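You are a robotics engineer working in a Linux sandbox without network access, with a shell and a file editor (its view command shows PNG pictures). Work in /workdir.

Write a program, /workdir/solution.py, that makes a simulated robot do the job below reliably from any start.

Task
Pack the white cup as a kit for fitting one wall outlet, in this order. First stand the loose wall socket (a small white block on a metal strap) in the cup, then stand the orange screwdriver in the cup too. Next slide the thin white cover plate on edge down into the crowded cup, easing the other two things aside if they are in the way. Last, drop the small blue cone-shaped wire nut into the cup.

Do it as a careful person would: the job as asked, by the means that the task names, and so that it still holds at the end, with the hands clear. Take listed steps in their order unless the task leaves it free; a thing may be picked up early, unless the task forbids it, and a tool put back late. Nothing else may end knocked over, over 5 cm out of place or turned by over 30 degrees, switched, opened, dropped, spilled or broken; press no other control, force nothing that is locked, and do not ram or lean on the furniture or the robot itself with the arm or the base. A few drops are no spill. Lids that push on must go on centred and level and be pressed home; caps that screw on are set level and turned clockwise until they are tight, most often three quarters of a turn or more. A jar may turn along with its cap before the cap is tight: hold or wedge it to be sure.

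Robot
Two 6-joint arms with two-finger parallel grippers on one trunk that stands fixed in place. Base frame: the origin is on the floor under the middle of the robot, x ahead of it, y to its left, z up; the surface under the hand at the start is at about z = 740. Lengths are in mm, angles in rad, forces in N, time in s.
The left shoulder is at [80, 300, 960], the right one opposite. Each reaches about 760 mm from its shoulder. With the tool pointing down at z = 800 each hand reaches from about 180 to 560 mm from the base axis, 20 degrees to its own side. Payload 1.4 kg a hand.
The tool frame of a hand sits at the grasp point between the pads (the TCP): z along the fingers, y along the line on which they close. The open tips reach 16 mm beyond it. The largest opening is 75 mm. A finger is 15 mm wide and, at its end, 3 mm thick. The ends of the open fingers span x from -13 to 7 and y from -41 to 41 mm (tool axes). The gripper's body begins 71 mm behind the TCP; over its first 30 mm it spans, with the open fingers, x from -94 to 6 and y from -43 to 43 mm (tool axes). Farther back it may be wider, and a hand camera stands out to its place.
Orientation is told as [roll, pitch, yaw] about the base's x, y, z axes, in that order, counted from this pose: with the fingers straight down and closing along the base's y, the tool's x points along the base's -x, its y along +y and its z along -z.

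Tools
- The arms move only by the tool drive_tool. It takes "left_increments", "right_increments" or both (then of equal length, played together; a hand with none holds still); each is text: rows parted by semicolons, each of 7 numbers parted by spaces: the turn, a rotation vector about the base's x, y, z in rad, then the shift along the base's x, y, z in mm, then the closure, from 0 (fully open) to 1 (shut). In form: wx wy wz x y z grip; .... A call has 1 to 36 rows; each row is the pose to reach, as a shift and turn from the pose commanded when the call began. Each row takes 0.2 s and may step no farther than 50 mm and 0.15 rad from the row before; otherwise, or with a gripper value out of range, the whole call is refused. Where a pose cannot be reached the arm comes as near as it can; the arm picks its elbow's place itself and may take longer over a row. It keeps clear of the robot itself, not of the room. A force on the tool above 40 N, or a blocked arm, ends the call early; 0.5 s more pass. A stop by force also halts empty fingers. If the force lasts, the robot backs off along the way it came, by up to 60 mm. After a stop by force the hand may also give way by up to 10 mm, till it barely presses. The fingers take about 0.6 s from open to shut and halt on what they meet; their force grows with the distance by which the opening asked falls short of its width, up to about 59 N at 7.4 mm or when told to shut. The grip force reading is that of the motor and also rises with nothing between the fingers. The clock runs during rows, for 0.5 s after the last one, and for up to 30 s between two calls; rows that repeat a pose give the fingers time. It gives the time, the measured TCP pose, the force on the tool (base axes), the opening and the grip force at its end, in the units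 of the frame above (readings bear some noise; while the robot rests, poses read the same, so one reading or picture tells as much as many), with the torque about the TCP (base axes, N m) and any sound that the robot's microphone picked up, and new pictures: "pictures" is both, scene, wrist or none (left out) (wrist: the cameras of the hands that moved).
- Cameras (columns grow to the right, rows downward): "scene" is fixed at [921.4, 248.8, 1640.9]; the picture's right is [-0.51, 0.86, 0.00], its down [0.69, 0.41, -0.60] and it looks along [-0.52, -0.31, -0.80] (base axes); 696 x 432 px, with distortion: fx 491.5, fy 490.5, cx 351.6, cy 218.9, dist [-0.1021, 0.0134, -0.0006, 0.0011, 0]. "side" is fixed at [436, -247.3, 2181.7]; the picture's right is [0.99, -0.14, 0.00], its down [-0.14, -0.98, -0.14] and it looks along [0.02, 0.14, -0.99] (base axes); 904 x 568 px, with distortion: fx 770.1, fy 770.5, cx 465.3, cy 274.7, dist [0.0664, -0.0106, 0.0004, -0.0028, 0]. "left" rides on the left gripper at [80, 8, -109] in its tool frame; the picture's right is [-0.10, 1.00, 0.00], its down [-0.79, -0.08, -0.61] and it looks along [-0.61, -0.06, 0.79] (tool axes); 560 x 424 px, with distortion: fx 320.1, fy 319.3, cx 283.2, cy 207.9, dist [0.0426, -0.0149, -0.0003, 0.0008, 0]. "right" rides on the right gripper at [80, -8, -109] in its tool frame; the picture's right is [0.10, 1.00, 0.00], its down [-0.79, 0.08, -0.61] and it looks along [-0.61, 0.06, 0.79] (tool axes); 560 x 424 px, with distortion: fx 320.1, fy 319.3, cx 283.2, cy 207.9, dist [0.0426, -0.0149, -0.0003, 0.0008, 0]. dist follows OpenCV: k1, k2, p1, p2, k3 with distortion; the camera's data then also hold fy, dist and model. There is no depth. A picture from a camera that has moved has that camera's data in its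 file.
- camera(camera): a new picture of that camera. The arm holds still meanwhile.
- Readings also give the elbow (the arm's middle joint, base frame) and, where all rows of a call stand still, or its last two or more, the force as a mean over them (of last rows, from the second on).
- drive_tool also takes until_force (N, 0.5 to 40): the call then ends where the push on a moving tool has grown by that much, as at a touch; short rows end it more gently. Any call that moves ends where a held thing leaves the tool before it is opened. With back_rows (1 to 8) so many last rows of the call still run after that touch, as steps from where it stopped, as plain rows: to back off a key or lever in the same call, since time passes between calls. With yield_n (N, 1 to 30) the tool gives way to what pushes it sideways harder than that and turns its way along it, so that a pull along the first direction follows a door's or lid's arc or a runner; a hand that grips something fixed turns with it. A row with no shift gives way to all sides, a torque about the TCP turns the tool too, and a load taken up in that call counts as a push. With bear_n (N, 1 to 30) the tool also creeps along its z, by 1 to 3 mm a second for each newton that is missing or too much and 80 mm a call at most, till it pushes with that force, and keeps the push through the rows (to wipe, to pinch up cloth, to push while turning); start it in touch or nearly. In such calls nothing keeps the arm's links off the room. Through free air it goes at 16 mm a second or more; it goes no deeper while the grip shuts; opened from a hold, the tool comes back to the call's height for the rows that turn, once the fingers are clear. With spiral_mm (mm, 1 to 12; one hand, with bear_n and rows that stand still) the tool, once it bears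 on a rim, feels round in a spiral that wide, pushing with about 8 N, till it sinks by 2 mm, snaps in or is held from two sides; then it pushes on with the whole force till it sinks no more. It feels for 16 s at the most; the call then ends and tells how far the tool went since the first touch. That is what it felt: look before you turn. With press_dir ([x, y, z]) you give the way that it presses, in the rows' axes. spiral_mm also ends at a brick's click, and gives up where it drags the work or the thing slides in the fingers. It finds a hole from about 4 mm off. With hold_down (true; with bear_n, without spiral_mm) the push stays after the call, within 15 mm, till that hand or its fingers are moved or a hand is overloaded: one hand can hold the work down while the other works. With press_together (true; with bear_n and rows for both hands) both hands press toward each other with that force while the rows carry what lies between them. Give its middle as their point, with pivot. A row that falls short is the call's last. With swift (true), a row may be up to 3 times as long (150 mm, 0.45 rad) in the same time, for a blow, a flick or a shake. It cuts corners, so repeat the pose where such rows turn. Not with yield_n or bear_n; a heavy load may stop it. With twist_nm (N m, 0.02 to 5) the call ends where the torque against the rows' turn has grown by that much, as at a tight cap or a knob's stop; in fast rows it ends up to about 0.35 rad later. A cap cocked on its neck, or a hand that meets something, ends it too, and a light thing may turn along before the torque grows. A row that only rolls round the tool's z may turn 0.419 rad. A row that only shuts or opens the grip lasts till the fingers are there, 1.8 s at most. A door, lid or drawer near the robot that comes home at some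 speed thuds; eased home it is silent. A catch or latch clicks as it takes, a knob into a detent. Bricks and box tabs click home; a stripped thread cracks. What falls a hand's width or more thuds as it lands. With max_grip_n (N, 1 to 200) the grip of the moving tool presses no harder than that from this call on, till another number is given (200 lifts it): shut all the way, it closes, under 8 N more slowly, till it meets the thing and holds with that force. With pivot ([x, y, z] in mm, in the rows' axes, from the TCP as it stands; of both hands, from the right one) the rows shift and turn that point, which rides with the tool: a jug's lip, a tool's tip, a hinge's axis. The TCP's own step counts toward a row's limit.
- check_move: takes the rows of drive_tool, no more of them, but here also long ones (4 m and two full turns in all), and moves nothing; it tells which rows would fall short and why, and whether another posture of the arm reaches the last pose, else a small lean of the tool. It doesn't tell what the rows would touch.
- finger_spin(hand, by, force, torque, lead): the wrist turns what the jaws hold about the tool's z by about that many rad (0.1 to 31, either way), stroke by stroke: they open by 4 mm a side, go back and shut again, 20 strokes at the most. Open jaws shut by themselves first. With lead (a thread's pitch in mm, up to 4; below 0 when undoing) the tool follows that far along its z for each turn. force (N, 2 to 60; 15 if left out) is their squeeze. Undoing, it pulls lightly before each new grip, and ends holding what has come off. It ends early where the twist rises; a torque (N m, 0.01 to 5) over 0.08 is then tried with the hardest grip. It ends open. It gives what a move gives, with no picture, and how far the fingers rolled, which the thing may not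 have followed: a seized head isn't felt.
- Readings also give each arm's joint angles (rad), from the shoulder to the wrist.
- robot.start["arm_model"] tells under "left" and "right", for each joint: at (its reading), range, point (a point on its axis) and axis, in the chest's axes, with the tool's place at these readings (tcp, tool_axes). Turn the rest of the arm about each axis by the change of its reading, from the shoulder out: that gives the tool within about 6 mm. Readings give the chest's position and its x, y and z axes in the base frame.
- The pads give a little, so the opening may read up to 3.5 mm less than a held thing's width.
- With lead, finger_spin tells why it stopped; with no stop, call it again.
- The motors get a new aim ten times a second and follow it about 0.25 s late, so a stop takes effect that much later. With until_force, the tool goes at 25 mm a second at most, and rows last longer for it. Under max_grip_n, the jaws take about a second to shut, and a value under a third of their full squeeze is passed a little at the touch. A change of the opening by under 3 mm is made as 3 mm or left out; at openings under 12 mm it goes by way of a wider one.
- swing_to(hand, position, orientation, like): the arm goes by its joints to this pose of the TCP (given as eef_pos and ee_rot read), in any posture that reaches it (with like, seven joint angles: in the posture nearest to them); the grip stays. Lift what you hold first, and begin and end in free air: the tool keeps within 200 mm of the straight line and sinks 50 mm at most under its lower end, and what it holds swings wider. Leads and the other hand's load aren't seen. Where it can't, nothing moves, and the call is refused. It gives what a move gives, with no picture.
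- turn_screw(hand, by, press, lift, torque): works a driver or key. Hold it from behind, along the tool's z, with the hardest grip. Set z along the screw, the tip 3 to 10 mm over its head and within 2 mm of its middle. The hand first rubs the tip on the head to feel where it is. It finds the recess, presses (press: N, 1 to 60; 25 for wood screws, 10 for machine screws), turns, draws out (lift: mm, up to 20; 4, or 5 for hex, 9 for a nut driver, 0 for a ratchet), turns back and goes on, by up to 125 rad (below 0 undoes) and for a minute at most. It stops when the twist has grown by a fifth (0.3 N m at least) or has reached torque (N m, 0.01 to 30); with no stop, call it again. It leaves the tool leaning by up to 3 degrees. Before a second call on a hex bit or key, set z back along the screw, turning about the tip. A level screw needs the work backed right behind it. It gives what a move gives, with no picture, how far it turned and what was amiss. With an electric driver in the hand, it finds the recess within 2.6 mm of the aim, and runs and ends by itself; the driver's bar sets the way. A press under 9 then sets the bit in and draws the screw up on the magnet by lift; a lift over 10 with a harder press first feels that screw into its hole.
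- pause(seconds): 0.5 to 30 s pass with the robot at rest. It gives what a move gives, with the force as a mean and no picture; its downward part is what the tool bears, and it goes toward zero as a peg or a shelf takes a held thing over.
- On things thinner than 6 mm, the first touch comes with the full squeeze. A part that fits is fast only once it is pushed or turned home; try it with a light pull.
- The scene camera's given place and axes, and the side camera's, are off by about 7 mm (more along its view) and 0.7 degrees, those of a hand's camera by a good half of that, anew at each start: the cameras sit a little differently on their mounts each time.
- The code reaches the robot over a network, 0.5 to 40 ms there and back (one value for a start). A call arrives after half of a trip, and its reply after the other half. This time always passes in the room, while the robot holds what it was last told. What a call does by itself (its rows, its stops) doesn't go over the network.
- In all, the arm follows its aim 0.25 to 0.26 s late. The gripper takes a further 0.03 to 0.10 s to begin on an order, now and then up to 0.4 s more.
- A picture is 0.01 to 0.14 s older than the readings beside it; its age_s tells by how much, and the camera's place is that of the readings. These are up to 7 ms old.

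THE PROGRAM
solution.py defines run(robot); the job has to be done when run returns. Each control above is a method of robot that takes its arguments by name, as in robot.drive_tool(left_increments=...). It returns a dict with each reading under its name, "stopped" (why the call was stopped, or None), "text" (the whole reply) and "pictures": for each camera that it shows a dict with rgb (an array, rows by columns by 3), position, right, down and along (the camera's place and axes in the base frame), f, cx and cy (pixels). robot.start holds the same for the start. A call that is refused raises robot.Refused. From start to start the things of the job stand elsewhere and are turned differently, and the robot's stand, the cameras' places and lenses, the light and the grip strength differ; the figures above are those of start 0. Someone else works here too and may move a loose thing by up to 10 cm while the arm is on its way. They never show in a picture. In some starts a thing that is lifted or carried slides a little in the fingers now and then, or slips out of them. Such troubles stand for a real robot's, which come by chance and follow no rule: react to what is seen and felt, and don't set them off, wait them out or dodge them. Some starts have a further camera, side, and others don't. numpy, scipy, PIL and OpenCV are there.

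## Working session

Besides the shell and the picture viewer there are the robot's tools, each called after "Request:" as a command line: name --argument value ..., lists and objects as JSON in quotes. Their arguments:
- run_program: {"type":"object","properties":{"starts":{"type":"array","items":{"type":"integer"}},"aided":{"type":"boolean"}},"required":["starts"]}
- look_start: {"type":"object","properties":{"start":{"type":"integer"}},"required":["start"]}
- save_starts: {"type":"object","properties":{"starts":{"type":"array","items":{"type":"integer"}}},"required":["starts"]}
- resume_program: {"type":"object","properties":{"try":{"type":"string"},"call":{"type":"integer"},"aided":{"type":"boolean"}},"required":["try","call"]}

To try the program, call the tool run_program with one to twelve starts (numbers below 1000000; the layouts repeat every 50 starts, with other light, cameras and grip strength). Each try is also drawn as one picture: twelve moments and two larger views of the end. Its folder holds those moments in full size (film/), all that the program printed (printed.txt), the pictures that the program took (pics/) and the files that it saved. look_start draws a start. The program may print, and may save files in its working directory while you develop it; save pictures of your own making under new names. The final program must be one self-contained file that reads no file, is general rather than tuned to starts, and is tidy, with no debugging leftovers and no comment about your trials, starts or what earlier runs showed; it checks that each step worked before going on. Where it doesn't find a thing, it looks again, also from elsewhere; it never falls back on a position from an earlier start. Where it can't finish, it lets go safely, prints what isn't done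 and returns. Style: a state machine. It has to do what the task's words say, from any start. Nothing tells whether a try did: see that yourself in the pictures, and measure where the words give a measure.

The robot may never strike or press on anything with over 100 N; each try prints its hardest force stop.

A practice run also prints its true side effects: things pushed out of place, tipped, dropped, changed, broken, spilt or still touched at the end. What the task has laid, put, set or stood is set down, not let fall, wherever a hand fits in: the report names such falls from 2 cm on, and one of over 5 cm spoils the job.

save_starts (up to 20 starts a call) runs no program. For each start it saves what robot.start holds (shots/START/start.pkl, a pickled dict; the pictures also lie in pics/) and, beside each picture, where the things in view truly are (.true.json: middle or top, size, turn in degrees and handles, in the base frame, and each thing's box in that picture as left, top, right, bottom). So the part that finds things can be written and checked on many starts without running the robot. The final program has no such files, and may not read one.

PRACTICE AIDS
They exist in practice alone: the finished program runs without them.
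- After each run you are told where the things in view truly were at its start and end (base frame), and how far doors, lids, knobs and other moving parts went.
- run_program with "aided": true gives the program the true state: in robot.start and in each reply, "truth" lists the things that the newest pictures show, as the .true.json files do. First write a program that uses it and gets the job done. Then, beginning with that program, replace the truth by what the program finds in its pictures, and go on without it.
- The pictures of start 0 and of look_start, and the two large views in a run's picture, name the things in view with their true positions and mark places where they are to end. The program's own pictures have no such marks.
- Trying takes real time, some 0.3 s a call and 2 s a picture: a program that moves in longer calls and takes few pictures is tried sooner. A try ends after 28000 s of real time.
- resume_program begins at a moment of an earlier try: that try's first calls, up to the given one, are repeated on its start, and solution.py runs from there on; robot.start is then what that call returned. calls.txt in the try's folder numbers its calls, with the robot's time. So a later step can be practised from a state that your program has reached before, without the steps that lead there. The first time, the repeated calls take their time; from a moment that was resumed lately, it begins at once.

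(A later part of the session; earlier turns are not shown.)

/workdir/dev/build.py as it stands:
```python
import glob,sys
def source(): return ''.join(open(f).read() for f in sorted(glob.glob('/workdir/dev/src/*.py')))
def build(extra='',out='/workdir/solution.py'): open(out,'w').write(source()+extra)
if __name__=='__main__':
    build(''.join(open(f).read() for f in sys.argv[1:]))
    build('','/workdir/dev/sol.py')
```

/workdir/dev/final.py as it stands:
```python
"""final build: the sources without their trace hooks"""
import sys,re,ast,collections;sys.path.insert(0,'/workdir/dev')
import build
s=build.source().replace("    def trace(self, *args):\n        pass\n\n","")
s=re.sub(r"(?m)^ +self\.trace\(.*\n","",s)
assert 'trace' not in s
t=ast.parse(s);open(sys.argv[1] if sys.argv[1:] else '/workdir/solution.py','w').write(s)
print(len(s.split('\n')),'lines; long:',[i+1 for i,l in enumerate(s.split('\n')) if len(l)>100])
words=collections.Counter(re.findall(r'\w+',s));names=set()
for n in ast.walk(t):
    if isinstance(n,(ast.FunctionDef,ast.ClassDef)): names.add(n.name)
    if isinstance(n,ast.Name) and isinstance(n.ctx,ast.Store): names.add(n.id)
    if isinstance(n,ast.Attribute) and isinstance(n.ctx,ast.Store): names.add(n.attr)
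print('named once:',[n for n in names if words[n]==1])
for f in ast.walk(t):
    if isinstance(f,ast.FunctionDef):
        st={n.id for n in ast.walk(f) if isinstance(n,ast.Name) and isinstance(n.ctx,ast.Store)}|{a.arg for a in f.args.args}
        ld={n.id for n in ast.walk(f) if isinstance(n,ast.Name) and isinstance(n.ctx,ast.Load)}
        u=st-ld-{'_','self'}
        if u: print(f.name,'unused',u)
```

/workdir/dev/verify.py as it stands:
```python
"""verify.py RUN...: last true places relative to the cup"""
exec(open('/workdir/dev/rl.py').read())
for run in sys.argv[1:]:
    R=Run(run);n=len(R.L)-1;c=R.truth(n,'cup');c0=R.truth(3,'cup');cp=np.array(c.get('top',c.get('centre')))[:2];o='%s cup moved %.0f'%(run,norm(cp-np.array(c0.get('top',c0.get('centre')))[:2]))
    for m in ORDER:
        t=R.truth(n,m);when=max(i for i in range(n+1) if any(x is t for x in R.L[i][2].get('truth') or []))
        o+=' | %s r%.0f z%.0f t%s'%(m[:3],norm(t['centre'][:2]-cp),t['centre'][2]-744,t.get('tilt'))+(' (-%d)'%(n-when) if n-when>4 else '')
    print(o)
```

Request:
run_program --starts '[1037,2000,2003,2006,2009,2012,2015,2018,2021,2024,2027,2030]' --aided true

```text
start 1037: the program ran to its end; ended at 364 s after 193 calls; force stops 0; side effects: none; picture: runs/037_start1037/film.png
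truly, at the start (base frame, mm): unfitted wall receptacle middle [410.0, 219.0, 752.0], turned 93.0 degrees; wash cup top [509.0, 117.0, 744.0], turned -87.0 degrees; cross screwdriver middle [486.0, -282.0, 755.0], turned 8.0 degrees; outlet cover plate middle [332.0, -20.0, 743.0], turned 96.0 degrees; wire nut middle [354.0, 155.0, 752.0], turned -62.0 degrees; laser level switch middle [524.0, -389.0, 841.0], turned to -0.0 degrees (shut 0.0, open 44.0); laser level middle [530.0, -400.0, 787.0], turned -75.0 degrees; flagging tape middle [483.0, -140.0, 755.0], turned -90.0 degrees; brush cup middle [509.0, 117.0, 795.0], turned -87.0 degrees; wire nut middle [604.0, 374.0, 755.0], turned -97.0 degrees; wire nut middle [632.0, 342.0, 755.0], turned -87.0 degrees; wire nut middle [660.0, 311.0, 755.0], turned -171.0 degrees; wire nut middle [604.0, 469.0, 755.0], turned -180.0 degrees; wire nut middle [632.0, 438.0, 755.0], turned -175.0 degrees; stud finder middle [370.0, -580.0, 756.0], turned 70.0 degrees; parts tray middle [660.0, 390.0, 754.0], turned -90.0 degrees
truly, at the end (base frame, mm): unfitted wall receptacle middle [535.0, 103.0, 795.0], turned 68.0 degrees; wash cup top [515.0, 111.0, 744.0], turned -83.0 degrees; cross screwdriver middle [532.0, 121.0, 832.0], turned -116.0 degrees; outlet cover plate middle [504.0, 116.0, 801.0], turned -116.0 degrees; wire nut middle [502.0, 86.0, 790.0], turned -110.0 degrees; laser level switch middle [524.0, -389.0, 841.0], turned to -0.0 degrees (shut 0.0, open 44.0); pendulum lock middle [489.0, -390.0, 787.0], turned to -0.0 degrees (shut 0.0, open 44.0); laser level middle [530.0, -400.0, 787.0], turned -75.0 degrees; stud finder middle [370.0, -580.0, 756.0], turned 70.0 degrees; stud finder switch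 middle [355.0, -620.0, 778.0], turned to -0.0 degrees (shut 0.0, open 44.0); flagging tape middle [483.0, -140.0, 755.0], turned -90.0 degrees; electrical box middle [530.0, -580.0, 775.0], turned -40.0 degrees; wire nut middle [604.0, 374.0, 755.0], turned -97.0 degrees; brush cup middle [515.0, 111.0, 795.0], turned -83.0 degrees; wire nut middle [604.0, 469.0, 755.0], turned -180.0 degrees; wire nut middle [632.0, 342.0, 755.0], turned -87.0 degrees
truly, parts that move: laser level switch turns from 0 (shut) to 44 (open) degrees: -0 at the start, -0 to -0 on the way, -0 at the end; stud finder switch turns from 0 (shut) to 44 (open) degrees: -0 at the start, -0 to -0 on the way, -0 at the end; pendulum lock turns from 0 (shut) to 44 (open) degrees: -0 at the start, -0 to -0 on the way, -0 at the end; voltage pen switch turns from 0 (shut) to 44 (open) degrees: -0 at the start, -0 to -0 on the way, -0 at the end; label dial turns from 0 (shut) to 120 (open) degrees: 0 at the start, 0 to 0 on the way, 0 at the end; print button slides from 0 (shut) to 3 (open) mm: -0 at the start, -0 to -0 on the way, -0 at the end
The cup is packed.

start 2000: the program ran to its end; ended at 395 s after 216 calls; force stops 0; side effects: none; picture: runs/037_start2000/film.png
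truly, at the start (base frame, mm): unfitted wall receptacle middle [534.0, 245.0, 752.0], turned 89.0 degrees; wash cup top [685.0, -1.0, 744.0], turned -170.0 degrees; cross screwdriver middle [498.0, -368.0, 755.0], turned 60.0 degrees; outlet cover plate middle [466.0, -64.0, 743.0], turned -87.0 degrees; wire nut middle [539.0, 88.0, 752.0], turned -148.0 degrees; flagging tape middle [510.0, -208.0, 755.0], turned -90.0 degrees; pendulum lock middle [589.0, -390.0, 787.0], turned to -0.0 degrees (shut 0.0, open 44.0); laser level switch middle [624.0, -389.0, 841.0], turned to -0.0 degrees (shut 0.0, open 44.0); laser level middle [630.0, -400.0, 787.0], turned -75.0 degrees; stud finder middle [470.0, -580.0, 756.0], turned 70.0 degrees; wire nut middle [704.0, 374.0, 755.0], turned -97.0 degrees; stud finder switch middle [455.0, -620.0, 778.0], turned to -0.0 degrees (shut 0.0, open 44.0); wire nut middle [732.0, 342.0, 755.0], turned -87.0 degrees; wire nut middle [704.0, 469.0, 755.0], turned -180.0 degrees; electrical box middle [630.0, -580.0, 775.0], turned -40.0 degrees; wire nut middle [732.0, 438.0, 755.0], turned -175.0 degrees
truly, at the end (base frame, mm): unfitted wall receptacle middle [707.0, -17.0, 796.0], turned -119.0 degrees; wash cup top [688.0, -5.0, 744.0], turned -168.0 degrees; cross screwdriver middle [704.0, 5.0, 833.0], turned -117.0 degrees; outlet cover plate middle [677.0, 0.0, 801.0], turned 62.0 degrees; flagging tape middle [510.0, -208.0, 755.0], turned -90.0 degrees; pendulum lock middle [589.0, -390.0, 787.0], turned to -0.0 degrees (shut 0.0, open 44.0); laser level switch middle [624.0, -389.0, 841.0], turned to -0.0 degrees (shut 0.0, open 44.0); stud finder middle [470.0, -580.0, 756.0], turned 70.0 degrees; stud finder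 switch middle [455.0, -620.0, 778.0], turned to -0.0 degrees (shut 0.0, open 44.0); laser level middle [630.0, -400.0, 787.0], turned -75.0 degrees
truly, parts that move: pendulum lock turns from 0 (shut) to 44 (open) degrees: -0 at the start, -0 to -0 on the way, -0 at the end; laser level switch turns from 0 (shut) to 44 (open) degrees: -0 at the start, -0 to -0 on the way, -0 at the end; stud finder switch turns from 0 (shut) to 44 (open) degrees: -0 at the start, -0 to -0 on the way, -0 at the end; voltage pen switch turns from 0 (shut) to 44 (open) degrees: -0 at the start, -0 to -0 on the way, -0 at the end; print button slides from 0 (shut) to 3 (open) mm: -0 at the start, -0 to -0 on the way, -0 at the end; label dial turns from 0 (shut) to 120 (open) degrees: 0 at the start, 0 to 0 on the way, 0 at the end; label printer switch turns from 0 (shut) to 44 (open) degrees: 0 at the start, 0 to 0 on the way, 0 at the end
Setback: the socket is not seen where it was
Setback: the fingers did not close on the nut as they should
The cup is packed.

start 2003: the program ran to its end; ended at 327 s after 185 calls; force stops 0; side effects: none; picture: runs/037_start2003/film.png
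truly, at the start (base frame, mm): unfitted wall receptacle middle [539.0, 317.0, 752.0], turned 72.0 degrees; wash cup top [559.0, 162.0, 744.0], turned 48.0 degrees; cross screwdriver middle [402.0, -210.0, 755.0], turned 152.0 degrees; outlet cover plate middle [376.0, 163.0, 743.0], turned -119.0 degrees; wire nut middle [357.0, 253.0, 752.0], turned 148.0 degrees; pendulum lock middle [539.0, -340.0, 787.0], turned to -0.0 degrees (shut 0.0, open 44.0); laser level switch middle [574.0, -339.0, 841.0], turned to -0.0 degrees (shut 0.0, open 44.0); laser level middle [580.0, -350.0, 787.0], turned -75.0 degrees; stud finder middle [420.0, -530.0, 756.0], turned 70.0 degrees; electrical box middle [580.0, -530.0, 775.0], turned -40.0 degrees; flagging tape middle [460.0, -7.0, 755.0], turned -90.0 degrees; wire nut middle [654.0, 519.0, 755.0], turned -180.0 degrees
truly, at the end (base frame, mm): unfitted wall receptacle middle [581.0, 154.0, 796.0], turned -109.0 degrees; wash cup top [561.0, 160.0, 744.0], turned 48.0 degrees; cross screwdriver middle [576.0, 171.0, 833.0], turned -109.0 degrees; outlet cover plate middle [555.0, 162.0, 801.0], turned -107.0 degrees; wire nut middle [543.0, 175.0, 750.0], turned -102.0 degrees; laser level switch middle [574.0, -339.0, 841.0], turned to -0.0 degrees (shut 0.0, open 44.0); stud finder middle [420.0, -530.0, 756.0], turned 70.0 degrees; stud finder switch middle [405.0, -570.0, 778.0], turned to -0.0 degrees (shut 0.0, open 44.0); pendulum lock middle [539.0, -340.0, 787.0], turned to -0.0 degrees (shut 0.0, open 44.0); laser level middle [580.0, -350.0, 787.0], turned -75.0 degrees; brush cup middle [561.0, 160.0, 795.0], turned 48.0 degrees; electrical box middle [580.0, -530.0, 775.0], turned -40.0 degrees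; wire nut middle [654.0, 424.0, 755.0], turned -97.0 degrees
truly, parts that move: pendulum lock turns from 0 (shut) to 44 (open) degrees: -0 at the start, -0 to -0 on the way, -0 at the end; laser level switch turns from 0 (shut) to 44 (open) degrees: -0 at the start, -0 to -0 on the way, -0 at the end; stud finder switch turns from 0 (shut) to 44 (open) degrees: -0 at the start, -0 to -0 on the way, -0 at the end; voltage pen switch turns from 0 (shut) to 44 (open) degrees: -0 at the start, -0 to -0 on the way, -0 at the end; print button slides from 0 (shut) to 3 (open) mm: -0 at the start, -0 to -0 on the way, -0 at the end; label dial turns from 0 (shut) to 120 (open) degrees: 0 at the start, 0 to 0 on the way, 0 at the end
The cup is packed.

start 2006: the program ran to its end; ended at 357 s after 208 calls; force stops 0; side effects: none; picture: runs/037_start2006/film.png
truly, at the start (base frame, mm): unfitted wall receptacle middle [495.0, 473.0, 752.0], turned -60.0 degrees; wash cup top [536.0, 234.0, 744.0], turned 60.0 degrees; cross screwdriver middle [517.0, -177.0, 755.0], turned -113.0 degrees; outlet cover plate middle [370.0, 183.0, 743.0], turned -147.0 degrees; wire nut middle [372.0, 381.0, 752.0], turned -89.0 degrees; brush cup middle [536.0, 234.0, 795.0], turned 60.0 degrees; laser level switch middle [574.0, -389.0, 841.0], turned to -0.0 degrees (shut 0.0, open 44.0); laser level middle [580.0, -400.0, 787.0], turned -75.0 degrees; wire nut middle [654.0, 374.0, 755.0], turned -97.0 degrees; flagging tape middle [460.0, 36.0, 755.0], turned -90.0 degrees; stud finder middle [420.0, -580.0, 756.0], turned 70.0 degrees; wire nut middle [682.0, 342.0, 755.0], turned -87.0 degrees; wire nut middle [654.0, 469.0, 755.0], turned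 -180.0 degrees; wire nut middle [710.0, 311.0, 755.0], turned -171.0 degrees; stud finder switch middle [405.0, -620.0, 778.0], turned to -0.0 degrees (shut 0.0, open 44.0); wire nut middle [682.0, 438.0, 755.0], turned -175.0 degrees
truly, at the end (base frame, mm): unfitted wall receptacle middle [563.0, 227.0, 796.0], turned -101.0 degrees; wash cup top [541.0, 231.0, 744.0], turned 66.0 degrees; cross screwdriver middle [553.0, 246.0, 833.0], turned -100.0 degrees; outlet cover plate middle [533.0, 232.0, 801.0], turned -98.0 degrees; wire nut middle [523.0, 251.0, 750.0], turned 133.0 degrees; laser level switch middle [574.0, -389.0, 841.0], turned to -0.0 degrees (shut 0.0, open 44.0); pendulum lock middle [539.0, -390.0, 787.0], turned to -0.0 degrees (shut 0.0, open 44.0); stud finder middle [420.0, -580.0, 756.0], turned 70.0 degrees; brush cup middle [541.0, 231.0, 795.0], turned 66.0 degrees; laser level middle [580.0, -400.0, 787.0], turned -75.0 degrees; stud finder switch middle [405.0, -620.0, 778.0], turned to -0.0 degrees (shut 0.0, open 44.0); electrical box middle [580.0, -580.0, 775.0], turned -40.0 degrees; wire nut middle [654.0, 374.0, 755.0], turned -97.0 degrees; flagging tape middle [460.0, 36.0, 755.0], turned -90.0 degrees
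truly, parts that move: laser level switch turns from 0 (shut) to 44 (open) degrees: -0 at the start, -0 to -0 on the way, -0 at the end; stud finder switch turns from 0 (shut) to 44 (open) degrees: -0 at the start, -0 to -0 on the way, -0 at the end; pendulum lock turns from 0 (shut) to 44 (open) degrees: -0 at the start, -0 to -0 on the way, -0 at the end; battery cover turns from 0 (shut) to 110 (open) degrees: -0 at the start, -0 to -0 on the way, -0 at the end; voltage pen switch turns from 0 (shut) to 44 (open) degrees: -0 at the start, -0 to -0 on the way, -0 at the end
   STOP 175 stopped in row 2 (left hand): the held thing left the tool; the commanded pose is now the measured one
Setback: the nut slipped out of the left hand
The cup is packed.

start 2009: the program ran to its end; ended at 309 s after 172 calls; force stops 0; side effects: none; picture: runs/037_start2009/film.png
truly, at the start (base frame, mm): unfitted wall receptacle middle [297.0, 400.0, 752.0], turned 48.0 degrees; wash cup top [608.0, 188.0, 744.0], turned -154.0 degrees; cross screwdriver middle [350.0, -265.0, 755.0], turned 135.0 degrees; outlet cover plate middle [302.0, 151.0, 743.0], turned -61.0 degrees; wire nut middle [512.0, 258.0, 752.0], turned -108.0 degrees; pendulum lock middle [489.0, -340.0, 787.0], turned to -0.0 degrees (shut 0.0, open 44.0); laser level switch middle [524.0, -339.0, 841.0], turned to -0.0 degrees (shut 0.0, open 44.0); laser level middle [530.0, -350.0, 787.0], turned -75.0 degrees; brush cup middle [608.0, 188.0, 795.0], turned -154.0 degrees; stud finder middle [370.0, -530.0, 756.0], turned 70.0 degrees; wire nut middle [604.0, 424.0, 755.0], turned -97.0 degrees; wire nut middle [632.0, 392.0, 755.0], turned -87.0 degrees; electrical box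 middle [530.0, -530.0, 775.0], turned -40.0 degrees; stud finder switch middle [355.0, -570.0, 778.0], turned to -0.0 degrees (shut 0.0, open 44.0); wire nut middle [660.0, 361.0, 755.0], turned -171.0 degrees; flagging tape middle [410.0, 18.0, 755.0], turned -90.0 degrees
truly, at the end (base frame, mm): unfitted wall receptacle middle [636.0, 182.0, 796.0], turned 75.0 degrees; wash cup top [615.0, 187.0, 744.0], turned -157.0 degrees; cross screwdriver middle [623.0, 170.0, 833.0], turned 77.0 degrees; outlet cover plate middle [603.0, 189.0, 801.0], turned -102.0 degrees; wire nut middle [621.0, 213.0, 792.0], turned -84.0 degrees; laser level switch middle [524.0, -339.0, 841.0], turned to -0.0 degrees (shut 0.0, open 44.0); pendulum lock middle [489.0, -340.0, 787.0], turned to -0.0 degrees (shut 0.0, open 44.0); stud finder middle [370.0, -530.0, 756.0], turned 70.0 degrees; stud finder switch middle [355.0, -570.0, 778.0], turned to -0.0 degrees (shut 0.0, open 44.0); laser level middle [530.0, -350.0, 787.0], turned -75.0 degrees; electrical box middle [530.0, -530.0, 775.0], turned -40.0 degrees; wire nut middle [604.0, 424.0, 755.0], turned -97.0 degrees; wire nut middle [632.0, 392.0, 755.0], turned -87.0 degrees; brush cup middle [615.0, 187.0, 795.0], turned -157.0 degrees; wire nut middle [604.0, 519.0, 755.0], turned -180.0 degrees; wire nut middle [632.0, 488.0, 755.0], turned -175.0 degrees
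truly, parts that move: pendulum lock turns from 0 (shut) to 44 (open) degrees: -0 at the start, -0 to -0 on the way, -0 at the end; laser level switch turns from 0 (shut) to 44 (open) degrees: -0 at the start, -0 to -0 on the way, -0 at the end; stud finder switch turns from 0 (shut) to 44 (open) degrees: -0 at the start, -0 to -0 on the way, -0 at the end; voltage pen switch turns from 0 (shut) to 44 (open) degrees: -0 at the start, -0 to -0 on the way, -0 at the end; label dial turns from 0 (shut) to 120 (open) degrees: 0 at the start, 0 to 0 on the way, 0 at the end; print button slides from 0 (shut) to 3 (open) mm: -0 at the start, -0 to -0 on the way, -0 at the end
Setback: the socket is not seen where it was
The cup is packed.

start 2012: the program ran to its end; ended at 309 s after 168 calls; force stops 0; side effects: none; picture: runs/037_start2012/film.png
truly, at the start (base frame, mm): unfitted wall receptacle middle [374.0, 423.0, 752.0], turned 158.0 degrees; wash cup top [635.0, 239.0, 744.0], turned 39.0 degrees; cross screwdriver middle [458.0, -288.0, 755.0], turned 4.0 degrees; outlet cover plate middle [477.0, 138.0, 743.0], turned -173.0 degrees; wire nut middle [455.0, 318.0, 752.0], turned 22.0 degrees; pendulum lock middle [589.0, -340.0, 787.0], turned to -0.0 degrees (shut 0.0, open 44.0); laser level switch middle [624.0, -339.0, 841.0], turned to -0.0 degrees (shut 0.0, open 44.0); laser level middle [630.0, -350.0, 787.0], turned -75.0 degrees; brush cup middle [635.0, 239.0, 795.0], turned 39.0 degrees; stud finder middle [470.0, -530.0, 756.0], turned 70.0 degrees; stud finder switch middle [455.0, -570.0, 778.0], turned to -0.0 degrees (shut 0.0, open 44.0); flagging tape middle [510.0, -31.0, 755.0], turned -90.0 degrees;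 electrical box middle [630.0, -530.0, 775.0], turned -40.0 degrees; wire nut middle [704.0, 424.0, 755.0], turned -97.0 degrees; wire nut middle [732.0, 392.0, 755.0], turned -87.0 degrees; wire nut middle [760.0, 361.0, 755.0], turned -171.0 degrees
truly, at the end (base frame, mm): unfitted wall receptacle middle [669.0, 234.0, 796.0], turned -97.0 degrees; cross screwdriver middle [658.0, 251.0, 833.0], turned -97.0 degrees; outlet cover plate middle [639.0, 236.0, 801.0], turned 84.0 degrees; wire nut middle [626.0, 231.0, 756.0], turned 16.0 degrees; stud finder switch middle [455.0, -570.0, 778.0], turned to -0.0 degrees (shut 0.0, open 44.0); stud finder middle [470.0, -530.0, 756.0], turned 70.0 degrees; pendulum lock middle [589.0, -340.0, 787.0], turned to -0.0 degrees (shut 0.0, open 44.0); laser level switch middle [624.0, -339.0, 841.0], turned to -0.0 degrees (shut 0.0, open 44.0); laser level middle [630.0, -350.0, 787.0], turned -75.0 degrees; brush cup middle [646.0, 236.0, 795.0], turned 45.0 degrees; electrical box middle [630.0, -530.0, 775.0], turned -40.0 degrees
truly, parts that move: pendulum lock turns from 0 (shut) to 44 (open) degrees: -0 at the start, -0 to -0 on the way, -0 at the end; laser level switch turns from 0 (shut) to 44 (open) degrees: -0 at the start, -0 to -0 on the way, -0 at the end; stud finder switch turns from 0 (shut) to 44 (open) degrees: -0 at the start, -0 to -0 on the way, -0 at the end; voltage pen switch turns from 0 (shut) to 44 (open) degrees: -0 at the start, -0 to -0 on the way, -0 at the end; label dial turns from 0 (shut) to 120 (open) degrees: 0 at the start, 0 to 0 on the way, 0 at the end; print button slides from 0 (shut) to 3 (open) mm: -0 at the start, -0 to -0 on the way, -0 at the end
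   STOP 21 stopped in row 5 (left hand): the held thing left the tool; the commanded pose is now the measured one
Setback: the socket slipped out of the left hand
The cup is packed.

start 2015: the program ran to its end; ended at 318 s after 181 calls; force stops 0; side effects: none; picture: runs/037_start2015/film.png
truly, at the start (base frame, mm): unfitted wall receptacle middle [423.0, 449.0, 752.0], turned -8.0 degrees; wash cup top [601.0, 232.0, 744.0], turned -56.0 degrees; cross screwdriver middle [453.0, -271.0, 755.0], turned -66.0 degrees; outlet cover plate middle [421.0, 221.0, 743.0], turned -44.0 degrees; wire nut middle [379.0, 329.0, 752.0], turned 17.0 degrees; brush cup middle [601.0, 232.0, 795.0], turned -56.0 degrees; pendulum lock middle [589.0, -440.0, 787.0], turned to -0.0 degrees (shut 0.0, open 44.0); laser level switch middle [624.0, -439.0, 841.0], turned to -0.0 degrees (shut 0.0, open 44.0); laser level middle [630.0, -450.0, 787.0], turned -75.0 degrees; wire nut middle [704.0, 324.0, 755.0], turned -97.0 degrees; flagging tape middle [510.0, 0.0, 755.0], turned -90.0 degrees; wire nut middle [704.0, 419.0, 755.0], turned -180.0 degrees; wire nut middle [732.0, 292.0, 755.0], turned -87.0 degrees; stud finder middle [470.0, -630.0, 756.0], turned 70.0 degrees; wire nut middle [732.0, 388.0, 755.0], turned -175.0 degrees; wire nut middle [732.0, 419.0, 755.0], turned -88.0 degrees
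truly, at the end (base frame, mm): unfitted wall receptacle middle [631.0, 227.0, 795.0], turned -92.0 degrees; cross screwdriver middle [614.0, 243.0, 834.0], turned -111.0 degrees; outlet cover plate middle [601.0, 230.0, 801.0], turned 83.0 degrees; pendulum lock middle [589.0, -440.0, 787.0], turned to -0.0 degrees (shut 0.0, open 44.0); laser level switch middle [624.0, -439.0, 841.0], turned to -0.0 degrees (shut 0.0, open 44.0); brush cup middle [609.0, 229.0, 795.0], turned -52.0 degrees; stud finder middle [470.0, -630.0, 756.0], turned 70.0 degrees; laser level middle [630.0, -450.0, 787.0], turned -75.0 degrees; stud finder switch middle [455.0, -670.0, 778.0], turned to -0.0 degrees (shut 0.0, open 44.0)
truly, parts that move: pendulum lock turns from 0 (shut) to 44 (open) degrees: -0 at the start, -0 to -0 on the way, -0 at the end; laser level switch turns from 0 (shut) to 44 (open) degrees: -0 at the start, -0 to -0 on the way, -0 at the end; stud finder switch turns from 0 (shut) to 44 (open) degrees: -0 at the start, -0 to -0 on the way, -0 at the end; battery cover turns from 0 (shut) to 110 (open) degrees: -0 at the start, -0 to -0 on the way, -0 at the end; detector test button slides from 0 (shut) to 3 (open) mm: -0 at the start, -0 to -0 on the way, -0 at the end; voltage pen switch turns from 0 (shut) to 44 (open) degrees: -0 at the start, -0 to -0 on the way, -0 at the end
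   STOP 56 stopped in row 5 (right hand): the held thing left the tool; the commanded pose is now the measured one
Setback: the screwdriver slipped out of the right hand
Setback: the nut has moved
The cup is packed.

start 2018: the program ran to its end; ended at 341 s after 182 calls; force stops 0; side effects: none; picture: runs/037_start2018/film.png
truly, at the start (base frame, mm): unfitted wall receptacle middle [443.0, 379.0, 752.0], turned 101.0 degrees; wash cup top [538.0, 46.0, 744.0], turned -159.0 degrees; cross screwdriver middle [348.0, -326.0, 755.0], turned 117.0 degrees; outlet cover plate middle [401.0, 50.0, 743.0], turned 28.0 degrees; wire nut middle [373.0, 208.0, 752.0], turned -84.0 degrees; pendulum lock middle [539.0, -340.0, 787.0], turned to -0.0 degrees (shut 0.0, open 44.0); laser level switch middle [574.0, -339.0, 841.0], turned to -0.0 degrees (shut 0.0, open 44.0); flagging tape middle [460.0, -142.0, 755.0], turned -90.0 degrees; laser level middle [580.0, -350.0, 787.0], turned -75.0 degrees; stud finder middle [420.0, -530.0, 756.0], turned 70.0 degrees; stud finder switch middle [405.0, -570.0, 778.0], turned to -0.0 degrees (shut 0.0, open 44.0); brush cup middle [538.0, 46.0, 795.0], turned -159.0 degrees; wire nut middle [654.0, 424.0, 755.0], turned -97.0 degrees; electrical box middle [580.0, -530.0, 775.0], turned -40.0 degrees; wire nut middle [682.0, 392.0, 755.0], turned -87.0 degrees; wire nut middle [710.0, 361.0, 755.0], turned -171.0 degrees
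truly, at the end (base frame, mm): unfitted wall receptacle middle [559.0, 32.0, 796.0], turned 61.0 degrees; wash cup top [539.0, 43.0, 744.0], turned -156.0 degrees; cross screwdriver middle [556.0, 53.0, 833.0], turned -118.0 degrees; outlet cover plate middle [529.0, 49.0, 801.0], turned 61.0 degrees; laser level switch middle [574.0, -339.0, 841.0], turned to -0.0 degrees (shut 0.0, open 44.0); stud finder middle [420.0, -530.0, 756.0], turned 70.0 degrees; pendulum lock middle [539.0, -340.0, 787.0], turned to -0.0 degrees (shut 0.0, open 44.0); stud finder switch middle [405.0, -570.0, 778.0], turned to -0.0 degrees (shut 0.0, open 44.0); laser level middle [580.0, -350.0, 787.0], turned -75.0 degrees; flagging tape middle [460.0, -142.0, 755.0], turned -90.0 degrees; electrical box middle [580.0, -530.0, 775.0], turned -40.0 degrees; wire nut middle [654.0, 424.0, 755.0], turned -97.0 degrees
truly, parts that move: pendulum lock turns from 0 (shut) to 44 (open) degrees: -0 at the start, -0 to -0 on the way, -0 at the end; laser level switch turns from 0 (shut) to 44 (open) degrees: -0 at the start, -0 to -0 on the way, -0 at the end; stud finder switch turns from 0 (shut) to 44 (open) degrees: -0 at the start, -0 to -0 on the way, -0 at the end; voltage pen switch turns from 0 (shut) to 44 (open) degrees: -0 at the start, -0 to -0 on the way, -0 at the end; print button slides from 0 (shut) to 3 (open) mm: -0 at the start, -0 to -0 on the way, -0 at the end
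Setback: the socket is not seen where it was
The cup is packed.

start 2021: the program ran to its end; ended at 272 s after 152 calls; force stops 0; side effects: none; picture: runs/037_start2021/film.png
truly, at the start (base frame, mm): unfitted wall receptacle middle [400.0, 292.0, 752.0], turned 1.0 degrees; wash cup top [578.0, -8.0, 744.0], turned -100.0 degrees; cross screwdriver middle [356.0, -317.0, 755.0], turned -23.0 degrees; outlet cover plate middle [382.0, 40.0, 743.0], turned -46.0 degrees; wire nut middle [284.0, 181.0, 752.0], turned -169.0 degrees; laser level switch middle [524.0, -389.0, 841.0], turned to -0.0 degrees (shut 0.0, open 44.0); pendulum lock middle [489.0, -390.0, 787.0], turned to -0.0 degrees (shut 0.0, open 44.0); laser level middle [530.0, -400.0, 787.0], turned -75.0 degrees; flagging tape middle [453.0, -140.0, 755.0], turned -90.0 degrees; wire nut middle [604.0, 374.0, 755.0], turned -97.0 degrees; wire nut middle [632.0, 342.0, 755.0], turned -87.0 degrees; wire nut middle [660.0, 311.0, 755.0], turned -171.0 degrees; wire nut middle [604.0, 469.0, 755.0], turned -180.0 degrees; wire nut middle [632.0, 438.0, 755.0], turned -175.0 degrees; parts tray middle [660.0, 390.0, 754.0], turned -90.0 degrees; stud finder middle [370.0, -580.0, 756.0], turned 70.0 degrees
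truly, at the end (base frame, mm): unfitted wall receptacle middle [608.0, -23.0, 796.0], turned 60.0 degrees; wash cup top [589.0, -12.0, 744.0], turned -97.0 degrees; cross screwdriver middle [606.0, -5.0, 833.0], turned -122.0 degrees; outlet cover plate middle [578.0, -6.0, 801.0], turned -122.0 degrees; laser level switch middle [524.0, -389.0, 841.0], turned to -0.0 degrees (shut 0.0, open 44.0); pendulum lock middle [489.0, -390.0, 787.0], turned to -0.0 degrees (shut 0.0, open 44.0); laser level middle [530.0, -400.0, 787.0], turned -75.0 degrees; stud finder middle [370.0, -580.0, 756.0], turned 70.0 degrees; stud finder switch middle [355.0, -620.0, 778.0], turned to -0.0 degrees (shut 0.0, open 44.0); flagging tape middle [453.0, -140.0, 755.0], turned -90.0 degrees; electrical box middle [530.0, -580.0, 775.0], turned -40.0 degrees; wire nut middle [604.0, 374.0, 755.0], turned -97.0 degrees; wire nut middle [604.0, 469.0, 755.0], turned -180.0 degrees; wire nut middle [632.0, 342.0, 755.0], turned -87.0 degrees; wire nut middle [632.0, 438.0, 755.0], turned -175.0 degrees; wire nut middle [632.0, 469.0, 755.0], turned -88.0 degrees
truly, parts that move: laser level switch turns from 0 (shut) to 44 (open) degrees: -0 at the start, -0 to -0 on the way, -0 at the end; pendulum lock turns from 0 (shut) to 44 (open) degrees: -0 at the start, -0 to -0 on the way, -0 at the end; stud finder switch turns from 0 (shut) to 44 (open) degrees: -0 at the start, -0 to -0 on the way, -0 at the end; voltage pen switch turns from 0 (shut) to 44 (open) degrees: -0 at the start, -0 to -0 on the way, -0 at the end; print button slides from 0 (shut) to 3 (open) mm: -0 at the start, -0 to -0 on the way, -0 at the end; label dial turns from 0 (shut) to 120 (open) degrees: 0 at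 the start, 0 to 0 on the way, 0 at the end
The cup is packed.

start 2024: the program ran to its end; ended at 328 s after 196 calls; force stops 0; side effects: none; picture: runs/037_start2024/film.png
truly, at the start (base frame, mm): unfitted wall receptacle middle [562.0, 230.0, 752.0], turned 44.0 degrees; wash cup top [647.0, 60.0, 744.0], turned 11.0 degrees; cross screwdriver middle [411.0, -227.0, 755.0], turned 89.0 degrees; outlet cover plate middle [458.0, 35.0, 743.0], turned -81.0 degrees; wire nut middle [391.0, 300.0, 752.0], turned -80.0 degrees; pendulum lock middle [539.0, -340.0, 787.0], turned to -0.0 degrees (shut 0.0, open 44.0); laser level switch middle [574.0, -339.0, 841.0], turned to -0.0 degrees (shut 0.0, open 44.0); laser level middle [580.0, -350.0, 787.0], turned -75.0 degrees; stud finder middle [420.0, -530.0, 756.0], turned 70.0 degrees; flagging tape middle [513.0, -90.0, 755.0], turned -90.0 degrees; stud finder switch middle [405.0, -570.0, 778.0], turned to -0.0 degrees (shut 0.0, open 44.0); wire nut middle [654.0, 424.0, 755.0], turned -97.0 degrees; electrical box middle [580.0, -530.0, 775.0], turned -40.0 degrees; wire nut middle [682.0, 392.0, 755.0], turned -87.0 degrees; wire nut middle [710.0, 361.0, 755.0], turned -171.0 degrees; brush cup middle [647.0, 60.0, 795.0], turned 11.0 degrees
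truly, at the end (base frame, mm): unfitted wall receptacle middle [670.0, 51.0, 795.0], turned 71.0 degrees; wash cup top [651.0, 58.0, 744.0], turned 8.0 degrees; cross screwdriver middle [668.0, 68.0, 833.0], turned -114.0 degrees; outlet cover plate middle [640.0, 63.0, 801.0], turned -113.0 degrees; laser level switch middle [574.0, -339.0, 841.0], turned to -0.0 degrees (shut 0.0, open 44.0); stud finder middle [420.0, -530.0, 756.0], turned 70.0 degrees; pendulum lock middle [539.0, -340.0, 787.0], turned to -0.0 degrees (shut 0.0, open 44.0); stud finder switch middle [405.0, -570.0, 778.0], turned to -0.0 degrees (shut 0.0, open 44.0); laser level middle [580.0, -350.0, 787.0], turned -75.0 degrees; electrical box middle [580.0, -530.0, 775.0], turned -40.0 degrees; flagging tape middle [513.0, -90.0, 755.0], turned -90.0 degrees; wire nut middle [654.0, 424.0, 755.0], turned -97.0 degrees
truly, parts that move: pendulum lock turns from 0 (shut) to 44 (open) degrees: -0 at the start, -0 to -0 on the way, -0 at the end; laser level switch turns from 0 (shut) to 44 (open) degrees: -0 at the start, -0 to -0 on the way, -0 at the end; stud finder switch turns from 0 (shut) to 44 (open) degrees: -0 at the start, -0 to -0 on the way, -0 at the end; voltage pen switch turns from 0 (shut) to 44 (open) degrees: -0 at the start, -0 to -0 on the way, -0 at the end; print button slides from 0 (shut) to 3 (open) mm: -0 at the start, -0 to -0 on the way, -0 at the end; label dial turns from 0 (shut) to 120 (open) degrees: 0 at the start, 0 to 0 on the way, 0 at the end; label printer switch turns from 0 (shut) to 44 (open) degrees: 0 at the start, 0 to 0 on the way, 0 at the end
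The cup is packed.

start 2027: the program ran to its end; ended at 388 s after 222 calls; force stops 0; side effects: none; picture: runs/037_start2027/film.png
truly, at the start (base frame, mm): unfitted wall receptacle middle [339.0, 69.0, 752.0], turned -109.0 degrees; cross screwdriver middle [393.0, -353.0, 755.0], turned -168.0 degrees; outlet cover plate middle [356.0, -87.0, 743.0], turned -6.0 degrees; wire nut middle [387.0, 165.0, 752.0], turned 116.0 degrees; flagging tape middle [460.0, -220.0, 755.0], turned -90.0 degrees; laser level switch middle [574.0, -389.0, 841.0], turned to -0.0 degrees (shut 0.0, open 44.0); laser level middle [580.0, -400.0, 787.0], turned -75.0 degrees; wire nut middle [654.0, 374.0, 755.0], turned -97.0 degrees; brush cup middle [625.0, -124.0, 795.0], turned 64.0 degrees; stud finder middle [420.0, -580.0, 756.0], turned 70.0 degrees; wire nut middle [682.0, 342.0, 755.0], turned -87.0 degrees; stud finder switch middle [405.0, -620.0, 778.0], turned to -0.0 degrees (shut 0.0, open 44.0); wire nut middle [654.0, 469.0, 755.0], turned -180.0 degrees; wire nut middle [710.0, 311.0, 755.0], turned -171.0 degrees; wire nut middle [682.0, 438.0, 755.0], turned -175.0 degrees; electrical box middle [580.0, -580.0, 775.0], turned -40.0 degrees
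truly, at the end (base frame, mm): unfitted wall receptacle middle [647.0, -140.0, 795.0], turned -128.0 degrees; wash cup top [629.0, -126.0, 744.0], turned 66.0 degrees; cross screwdriver middle [645.0, -120.0, 834.0], turned -129.0 degrees; outlet cover plate middle [620.0, -118.0, 801.0], turned -133.0 degrees; laser level switch middle [574.0, -389.0, 841.0], turned to -0.0 degrees (shut 0.0, open 44.0); pendulum lock middle [539.0, -390.0, 787.0], turned to -0.0 degrees (shut 0.0, open 44.0); flagging tape middle [460.0, -220.0, 755.0], turned -90.0 degrees; stud finder middle [420.0, -580.0, 756.0], turned 70.0 degrees; laser level middle [580.0, -400.0, 787.0], turned -75.0 degrees; stud finder switch middle [405.0, -620.0, 778.0], turned to -0.0 degrees (shut 0.0, open 44.0); electrical box middle [580.0, -580.0, 775.0], turned -40.0 degrees; wire nut middle [654.0, 374.0, 755.0], turned -97.0 degrees; wire nut middle [654.0, 469.0, 755.0], turned -180.0 degrees
truly, parts that move: laser level switch turns from 0 (shut) to 44 (open) degrees: -0 at the start, -0 to -0 on the way, -0 at the end; stud finder switch turns from 0 (shut) to 44 (open) degrees: -0 at the start, -0 to -0 on the way, -0 at the end; pendulum lock turns from 0 (shut) to 44 (open) degrees: -0 at the start, -0 to -0 on the way, -0 at the end; voltage pen switch turns from 0 (shut) to 44 (open) degrees: -0 at the start, -0 to -0 on the way, -0 at the end; print button slides from 0 (shut) to 3 (open) mm: -0 at the start, -0 to -0 on the way, -0 at the end; label dial turns from 0 (shut) to 120 (open) degrees: 0 at the start, 0 to 0 on the way, 0 at the end
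   STOP 68 stopped in row 4 (right hand): the held thing left the tool; the commanded pose is now the measured one
Setback: the screwdriver slipped out of the right hand
The cup is packed.

start 2030: the program ran to its end; ended at 303 s after 177 calls; force stops 0; side effects: none; picture: runs/037_start2030/film.png
truly, at the start (base frame, mm): unfitted wall receptacle middle [423.0, 382.0, 752.0], turned 38.0 degrees; wash cup top [602.0, 161.0, 744.0], turned -93.0 degrees; cross screwdriver middle [332.0, -136.0, 755.0], turned -99.0 degrees; outlet cover plate middle [345.0, 65.0, 743.0], turned 168.0 degrees; wire nut middle [424.0, 163.0, 752.0], turned 159.0 degrees; pendulum lock middle [539.0, -440.0, 787.0], turned to -0.0 degrees (shut 0.0, open 44.0); laser level switch middle [574.0, -439.0, 841.0], turned to -0.0 degrees (shut 0.0, open 44.0); laser level middle [580.0, -450.0, 787.0], turned -75.0 degrees; brush cup middle [602.0, 161.0, 795.0], turned -93.0 degrees; wire nut middle [654.0, 324.0, 755.0], turned -97.0 degrees; flagging tape middle [460.0, -37.0, 755.0], turned -90.0 degrees; wire nut middle [682.0, 292.0, 755.0], turned -87.0 degrees; wire nut middle [682.0, 388.0, 755.0], turned -175.0 degrees; wire nut middle [682.0, 419.0, 755.0], turned -88.0 degrees; wire nut middle [710.0, 261.0, 755.0], turned -171.0 degrees; wire nut middle [710.0, 356.0, 755.0], turned -173.0 degrees
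truly, at the end (base frame, mm): unfitted wall receptacle middle [632.0, 152.0, 796.0], turned -102.0 degrees; wash cup top [610.0, 157.0, 744.0], turned -89.0 degrees; cross screwdriver middle [624.0, 172.0, 831.0], turned -112.0 degrees; outlet cover plate middle [603.0, 159.0, 801.0], turned -106.0 degrees; wire nut middle [591.0, 171.0, 750.0], turned -113.0 degrees; laser level switch middle [574.0, -439.0, 841.0], turned to -0.0 degrees (shut 0.0, open 44.0); pendulum lock middle [539.0, -440.0, 787.0], turned to -0.0 degrees (shut 0.0, open 44.0); laser level middle [580.0, -450.0, 787.0], turned -75.0 degrees; stud finder middle [420.0, -630.0, 756.0], turned 70.0 degrees; stud finder switch middle [405.0, -670.0, 778.0], turned to -0.0 degrees (shut 0.0, open 44.0); brush cup middle [610.0, 157.0, 795.0], turned -89.0 degrees; wire nut middle [654.0, 324.0, 755.0], turned -97.0 degrees; flagging tape middle [460.0, -37.0, 755.0], turned -90.0 degrees
truly, parts that move: pendulum lock turns from 0 (shut) to 44 (open) degrees: -0 at the start, -0 to -0 on the way, -0 at the end; laser level switch turns from 0 (shut) to 44 (open) degrees: -0 at the start, -0 to -0 on the way, -0 at the end; stud finder switch turns from 0 (shut) to 44 (open) degrees: -0 at the start, -0 to -0 on the way, -0 at the end; voltage pen switch turns from 0 (shut) to 44 (open) degrees: -0 at the start, -0 to -0 on the way, -0 at the end; battery cover turns from 0 (shut) to 110 (open) degrees: -0 at the start, -0 to -0 on the way, -0 at the end; label dial turns from 0 (shut) to 120 (open) degrees: 0 at the start, 0 to 0 on the way, 0 at the end; print button slides from 0 (shut) to 3 (open) mm: -0 at the start, -0 to -0 on the way, -0 at the end
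   STOP 54 stopped in row 5 (right hand): the held thing left the tool; the commanded pose is now the measured one
Setback: the screwdriver slipped out of the right hand
The cup is packed.
```

```bash
cd /workdir; python3 dev/verify.py $(ls runs | grep ^037) | cut -c5-; for r in 2000 2009 2018 2015; do echo == $r; grep -B5 -A5 "Setback: the [a-z]* \(is not\|has\)\|Setback: the fingers" runs/037_start$r/trace.txt | grep -v "see cup\|see plate\|choose\|recover\|locate" | sed -e 's/  */ /g' | cut -c1-110; done; python3 dev/final.py /workdir/dev/final_037.py
```

```text
start1037 cup moved 8 | soc r22 z51 t86 | scr r20 z88 t99 | pla r12 z57 t97 | nut r28 z46 t17
start2000 cup moved 5 | soc r22 z52 t87 | scr r19 z89 t96 | pla r12 z57 t97 | nut r31 z13 t174
start2003 cup moved 3 | soc r21 z52 t86 | scr r19 z89 t96 | pla r6 z57 t92 | nut r23 z6 t97
start2006 cup moved 6 | soc r22 z52 t87 | scr r19 z89 t97 | pla r8 z57 t92 | nut r27 z6 t101
start2009 cup moved 7 | soc r22 z52 t87 | scr r19 z89 t91 | pla r12 z57 t98 | nut r27 z48 t59
start2012 cup moved 11 | soc r23 z52 t87 | scr r19 z89 t92 | pla r7 z57 t91 | nut r21 z12 t0
start2015 cup moved 9 | soc r22 z51 t85 | scr r15 z90 t79 | pla r8 z57 t93 | nut r21 z12 t0
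start2018 cup moved 3 | soc r23 z52 t87 | scr r20 z89 t92 | pla r12 z57 t97 | nut r25 z6 t101
start2021 cup moved 12 | soc r22 z52 t87 | scr r18 z89 t94 | pla r13 z57 t97 | nut r29 z42 t23
start2024 cup moved 4 | soc r20 z51 t82 | scr r20 z89 t94 | pla r12 z57 t97 | nut r25 z38 t38
start2027 cup moved 4 | soc r23 z51 t86 | scr r17 z90 t79 | pla r12 z57 t97 | nut r26 z46 t61
start2030 cup moved 9 | soc r23 z52 t87 | scr r21 z87 t112 | pla r7 z57 t92 | nut r24 z6 t99
== 2000
 #11 see socket 0.87/0.95 pre [ 2.6 0.8 -4.9] err [0.4 1.5]
 11 27s approach socket
 #13 MISS socket 140 ['0.40 socket', '0.36 socket']
Setback: the socket is not seen where it was
 #16 see socket 0.77/0.82 pre [-92.3 6.8 -1.8] err [ 1.8 -2. ]
 #16 see nut 0.72/1.00 pre [-1.2 -1.3 0. ] err [ 1.1 -0.4]
--
 #173 see nut 0.76/1.00 pre [-0.2 -2.2 0. ] err [0.9 0.7]
173 331s grasp nut
 #175 see nut 0.79/1.00 pre [-1.6 -1.2 0. ] err [0.6 0.4]
 #180 at grasp off [-0.8 -0.9 1.3] z -0.6 [2.4, -2.1, 1.3]
 #181 gripped 1.0 0.1
Setback: the fingers did not close on the nut as they should
 #186 see nut 0.85/1.00 pre [18.9 -8.6 0. ] err [-1.1 0.4]
== 2009
 11 28s approach socket
 #13 see socket 0.81/1.00 pre [-1.4 -3. -4.2] err [-0.3 0.3]
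 13 32s grasp socket
 #15 MISS socket 20 ['0.21 socket', '0.21 socket']
Setback: the socket is not seen where it was
 #19 see socket 0.84/1.00 pre [ 35.3 -90.8 -1.3] err [-4.1 1.8]
== 2018
 #11 see nut 0.79/1.00 pre [12.6 0.6 0. ] err [-4.2 1.6]
 11 28s approach socket
 #13 MISS socket 140 ['0.37 socket', '0.34 socket']
Setback: the socket is not seen where it was
 #16 see socket 0.89/0.74 pre [-77.5 -8.8 -1.6] err [2.3 1.3]
== 2015
146 268s approach nut
 #148 see nut 0.82/1.00 pre [-1.1 -1.6 0. ] err [-1. 0.4]
148 270s grasp nut
 #150 see nut on its side 0.81/1.00 pre [ 5.9 -0.8 -5. ] err [ 4.9 -0.4]
Setback: the nut has moved
 #154 see nut on its side 0.79/1.00 pre [-3.2 -0.6 0. ] err [ 3. -0.6]
2102 lines; long: []
named once: ['__add__', '__matmul__', '__sub__']
plate_outline unused {'eye'}
socket_outline unused {'eye'}
```

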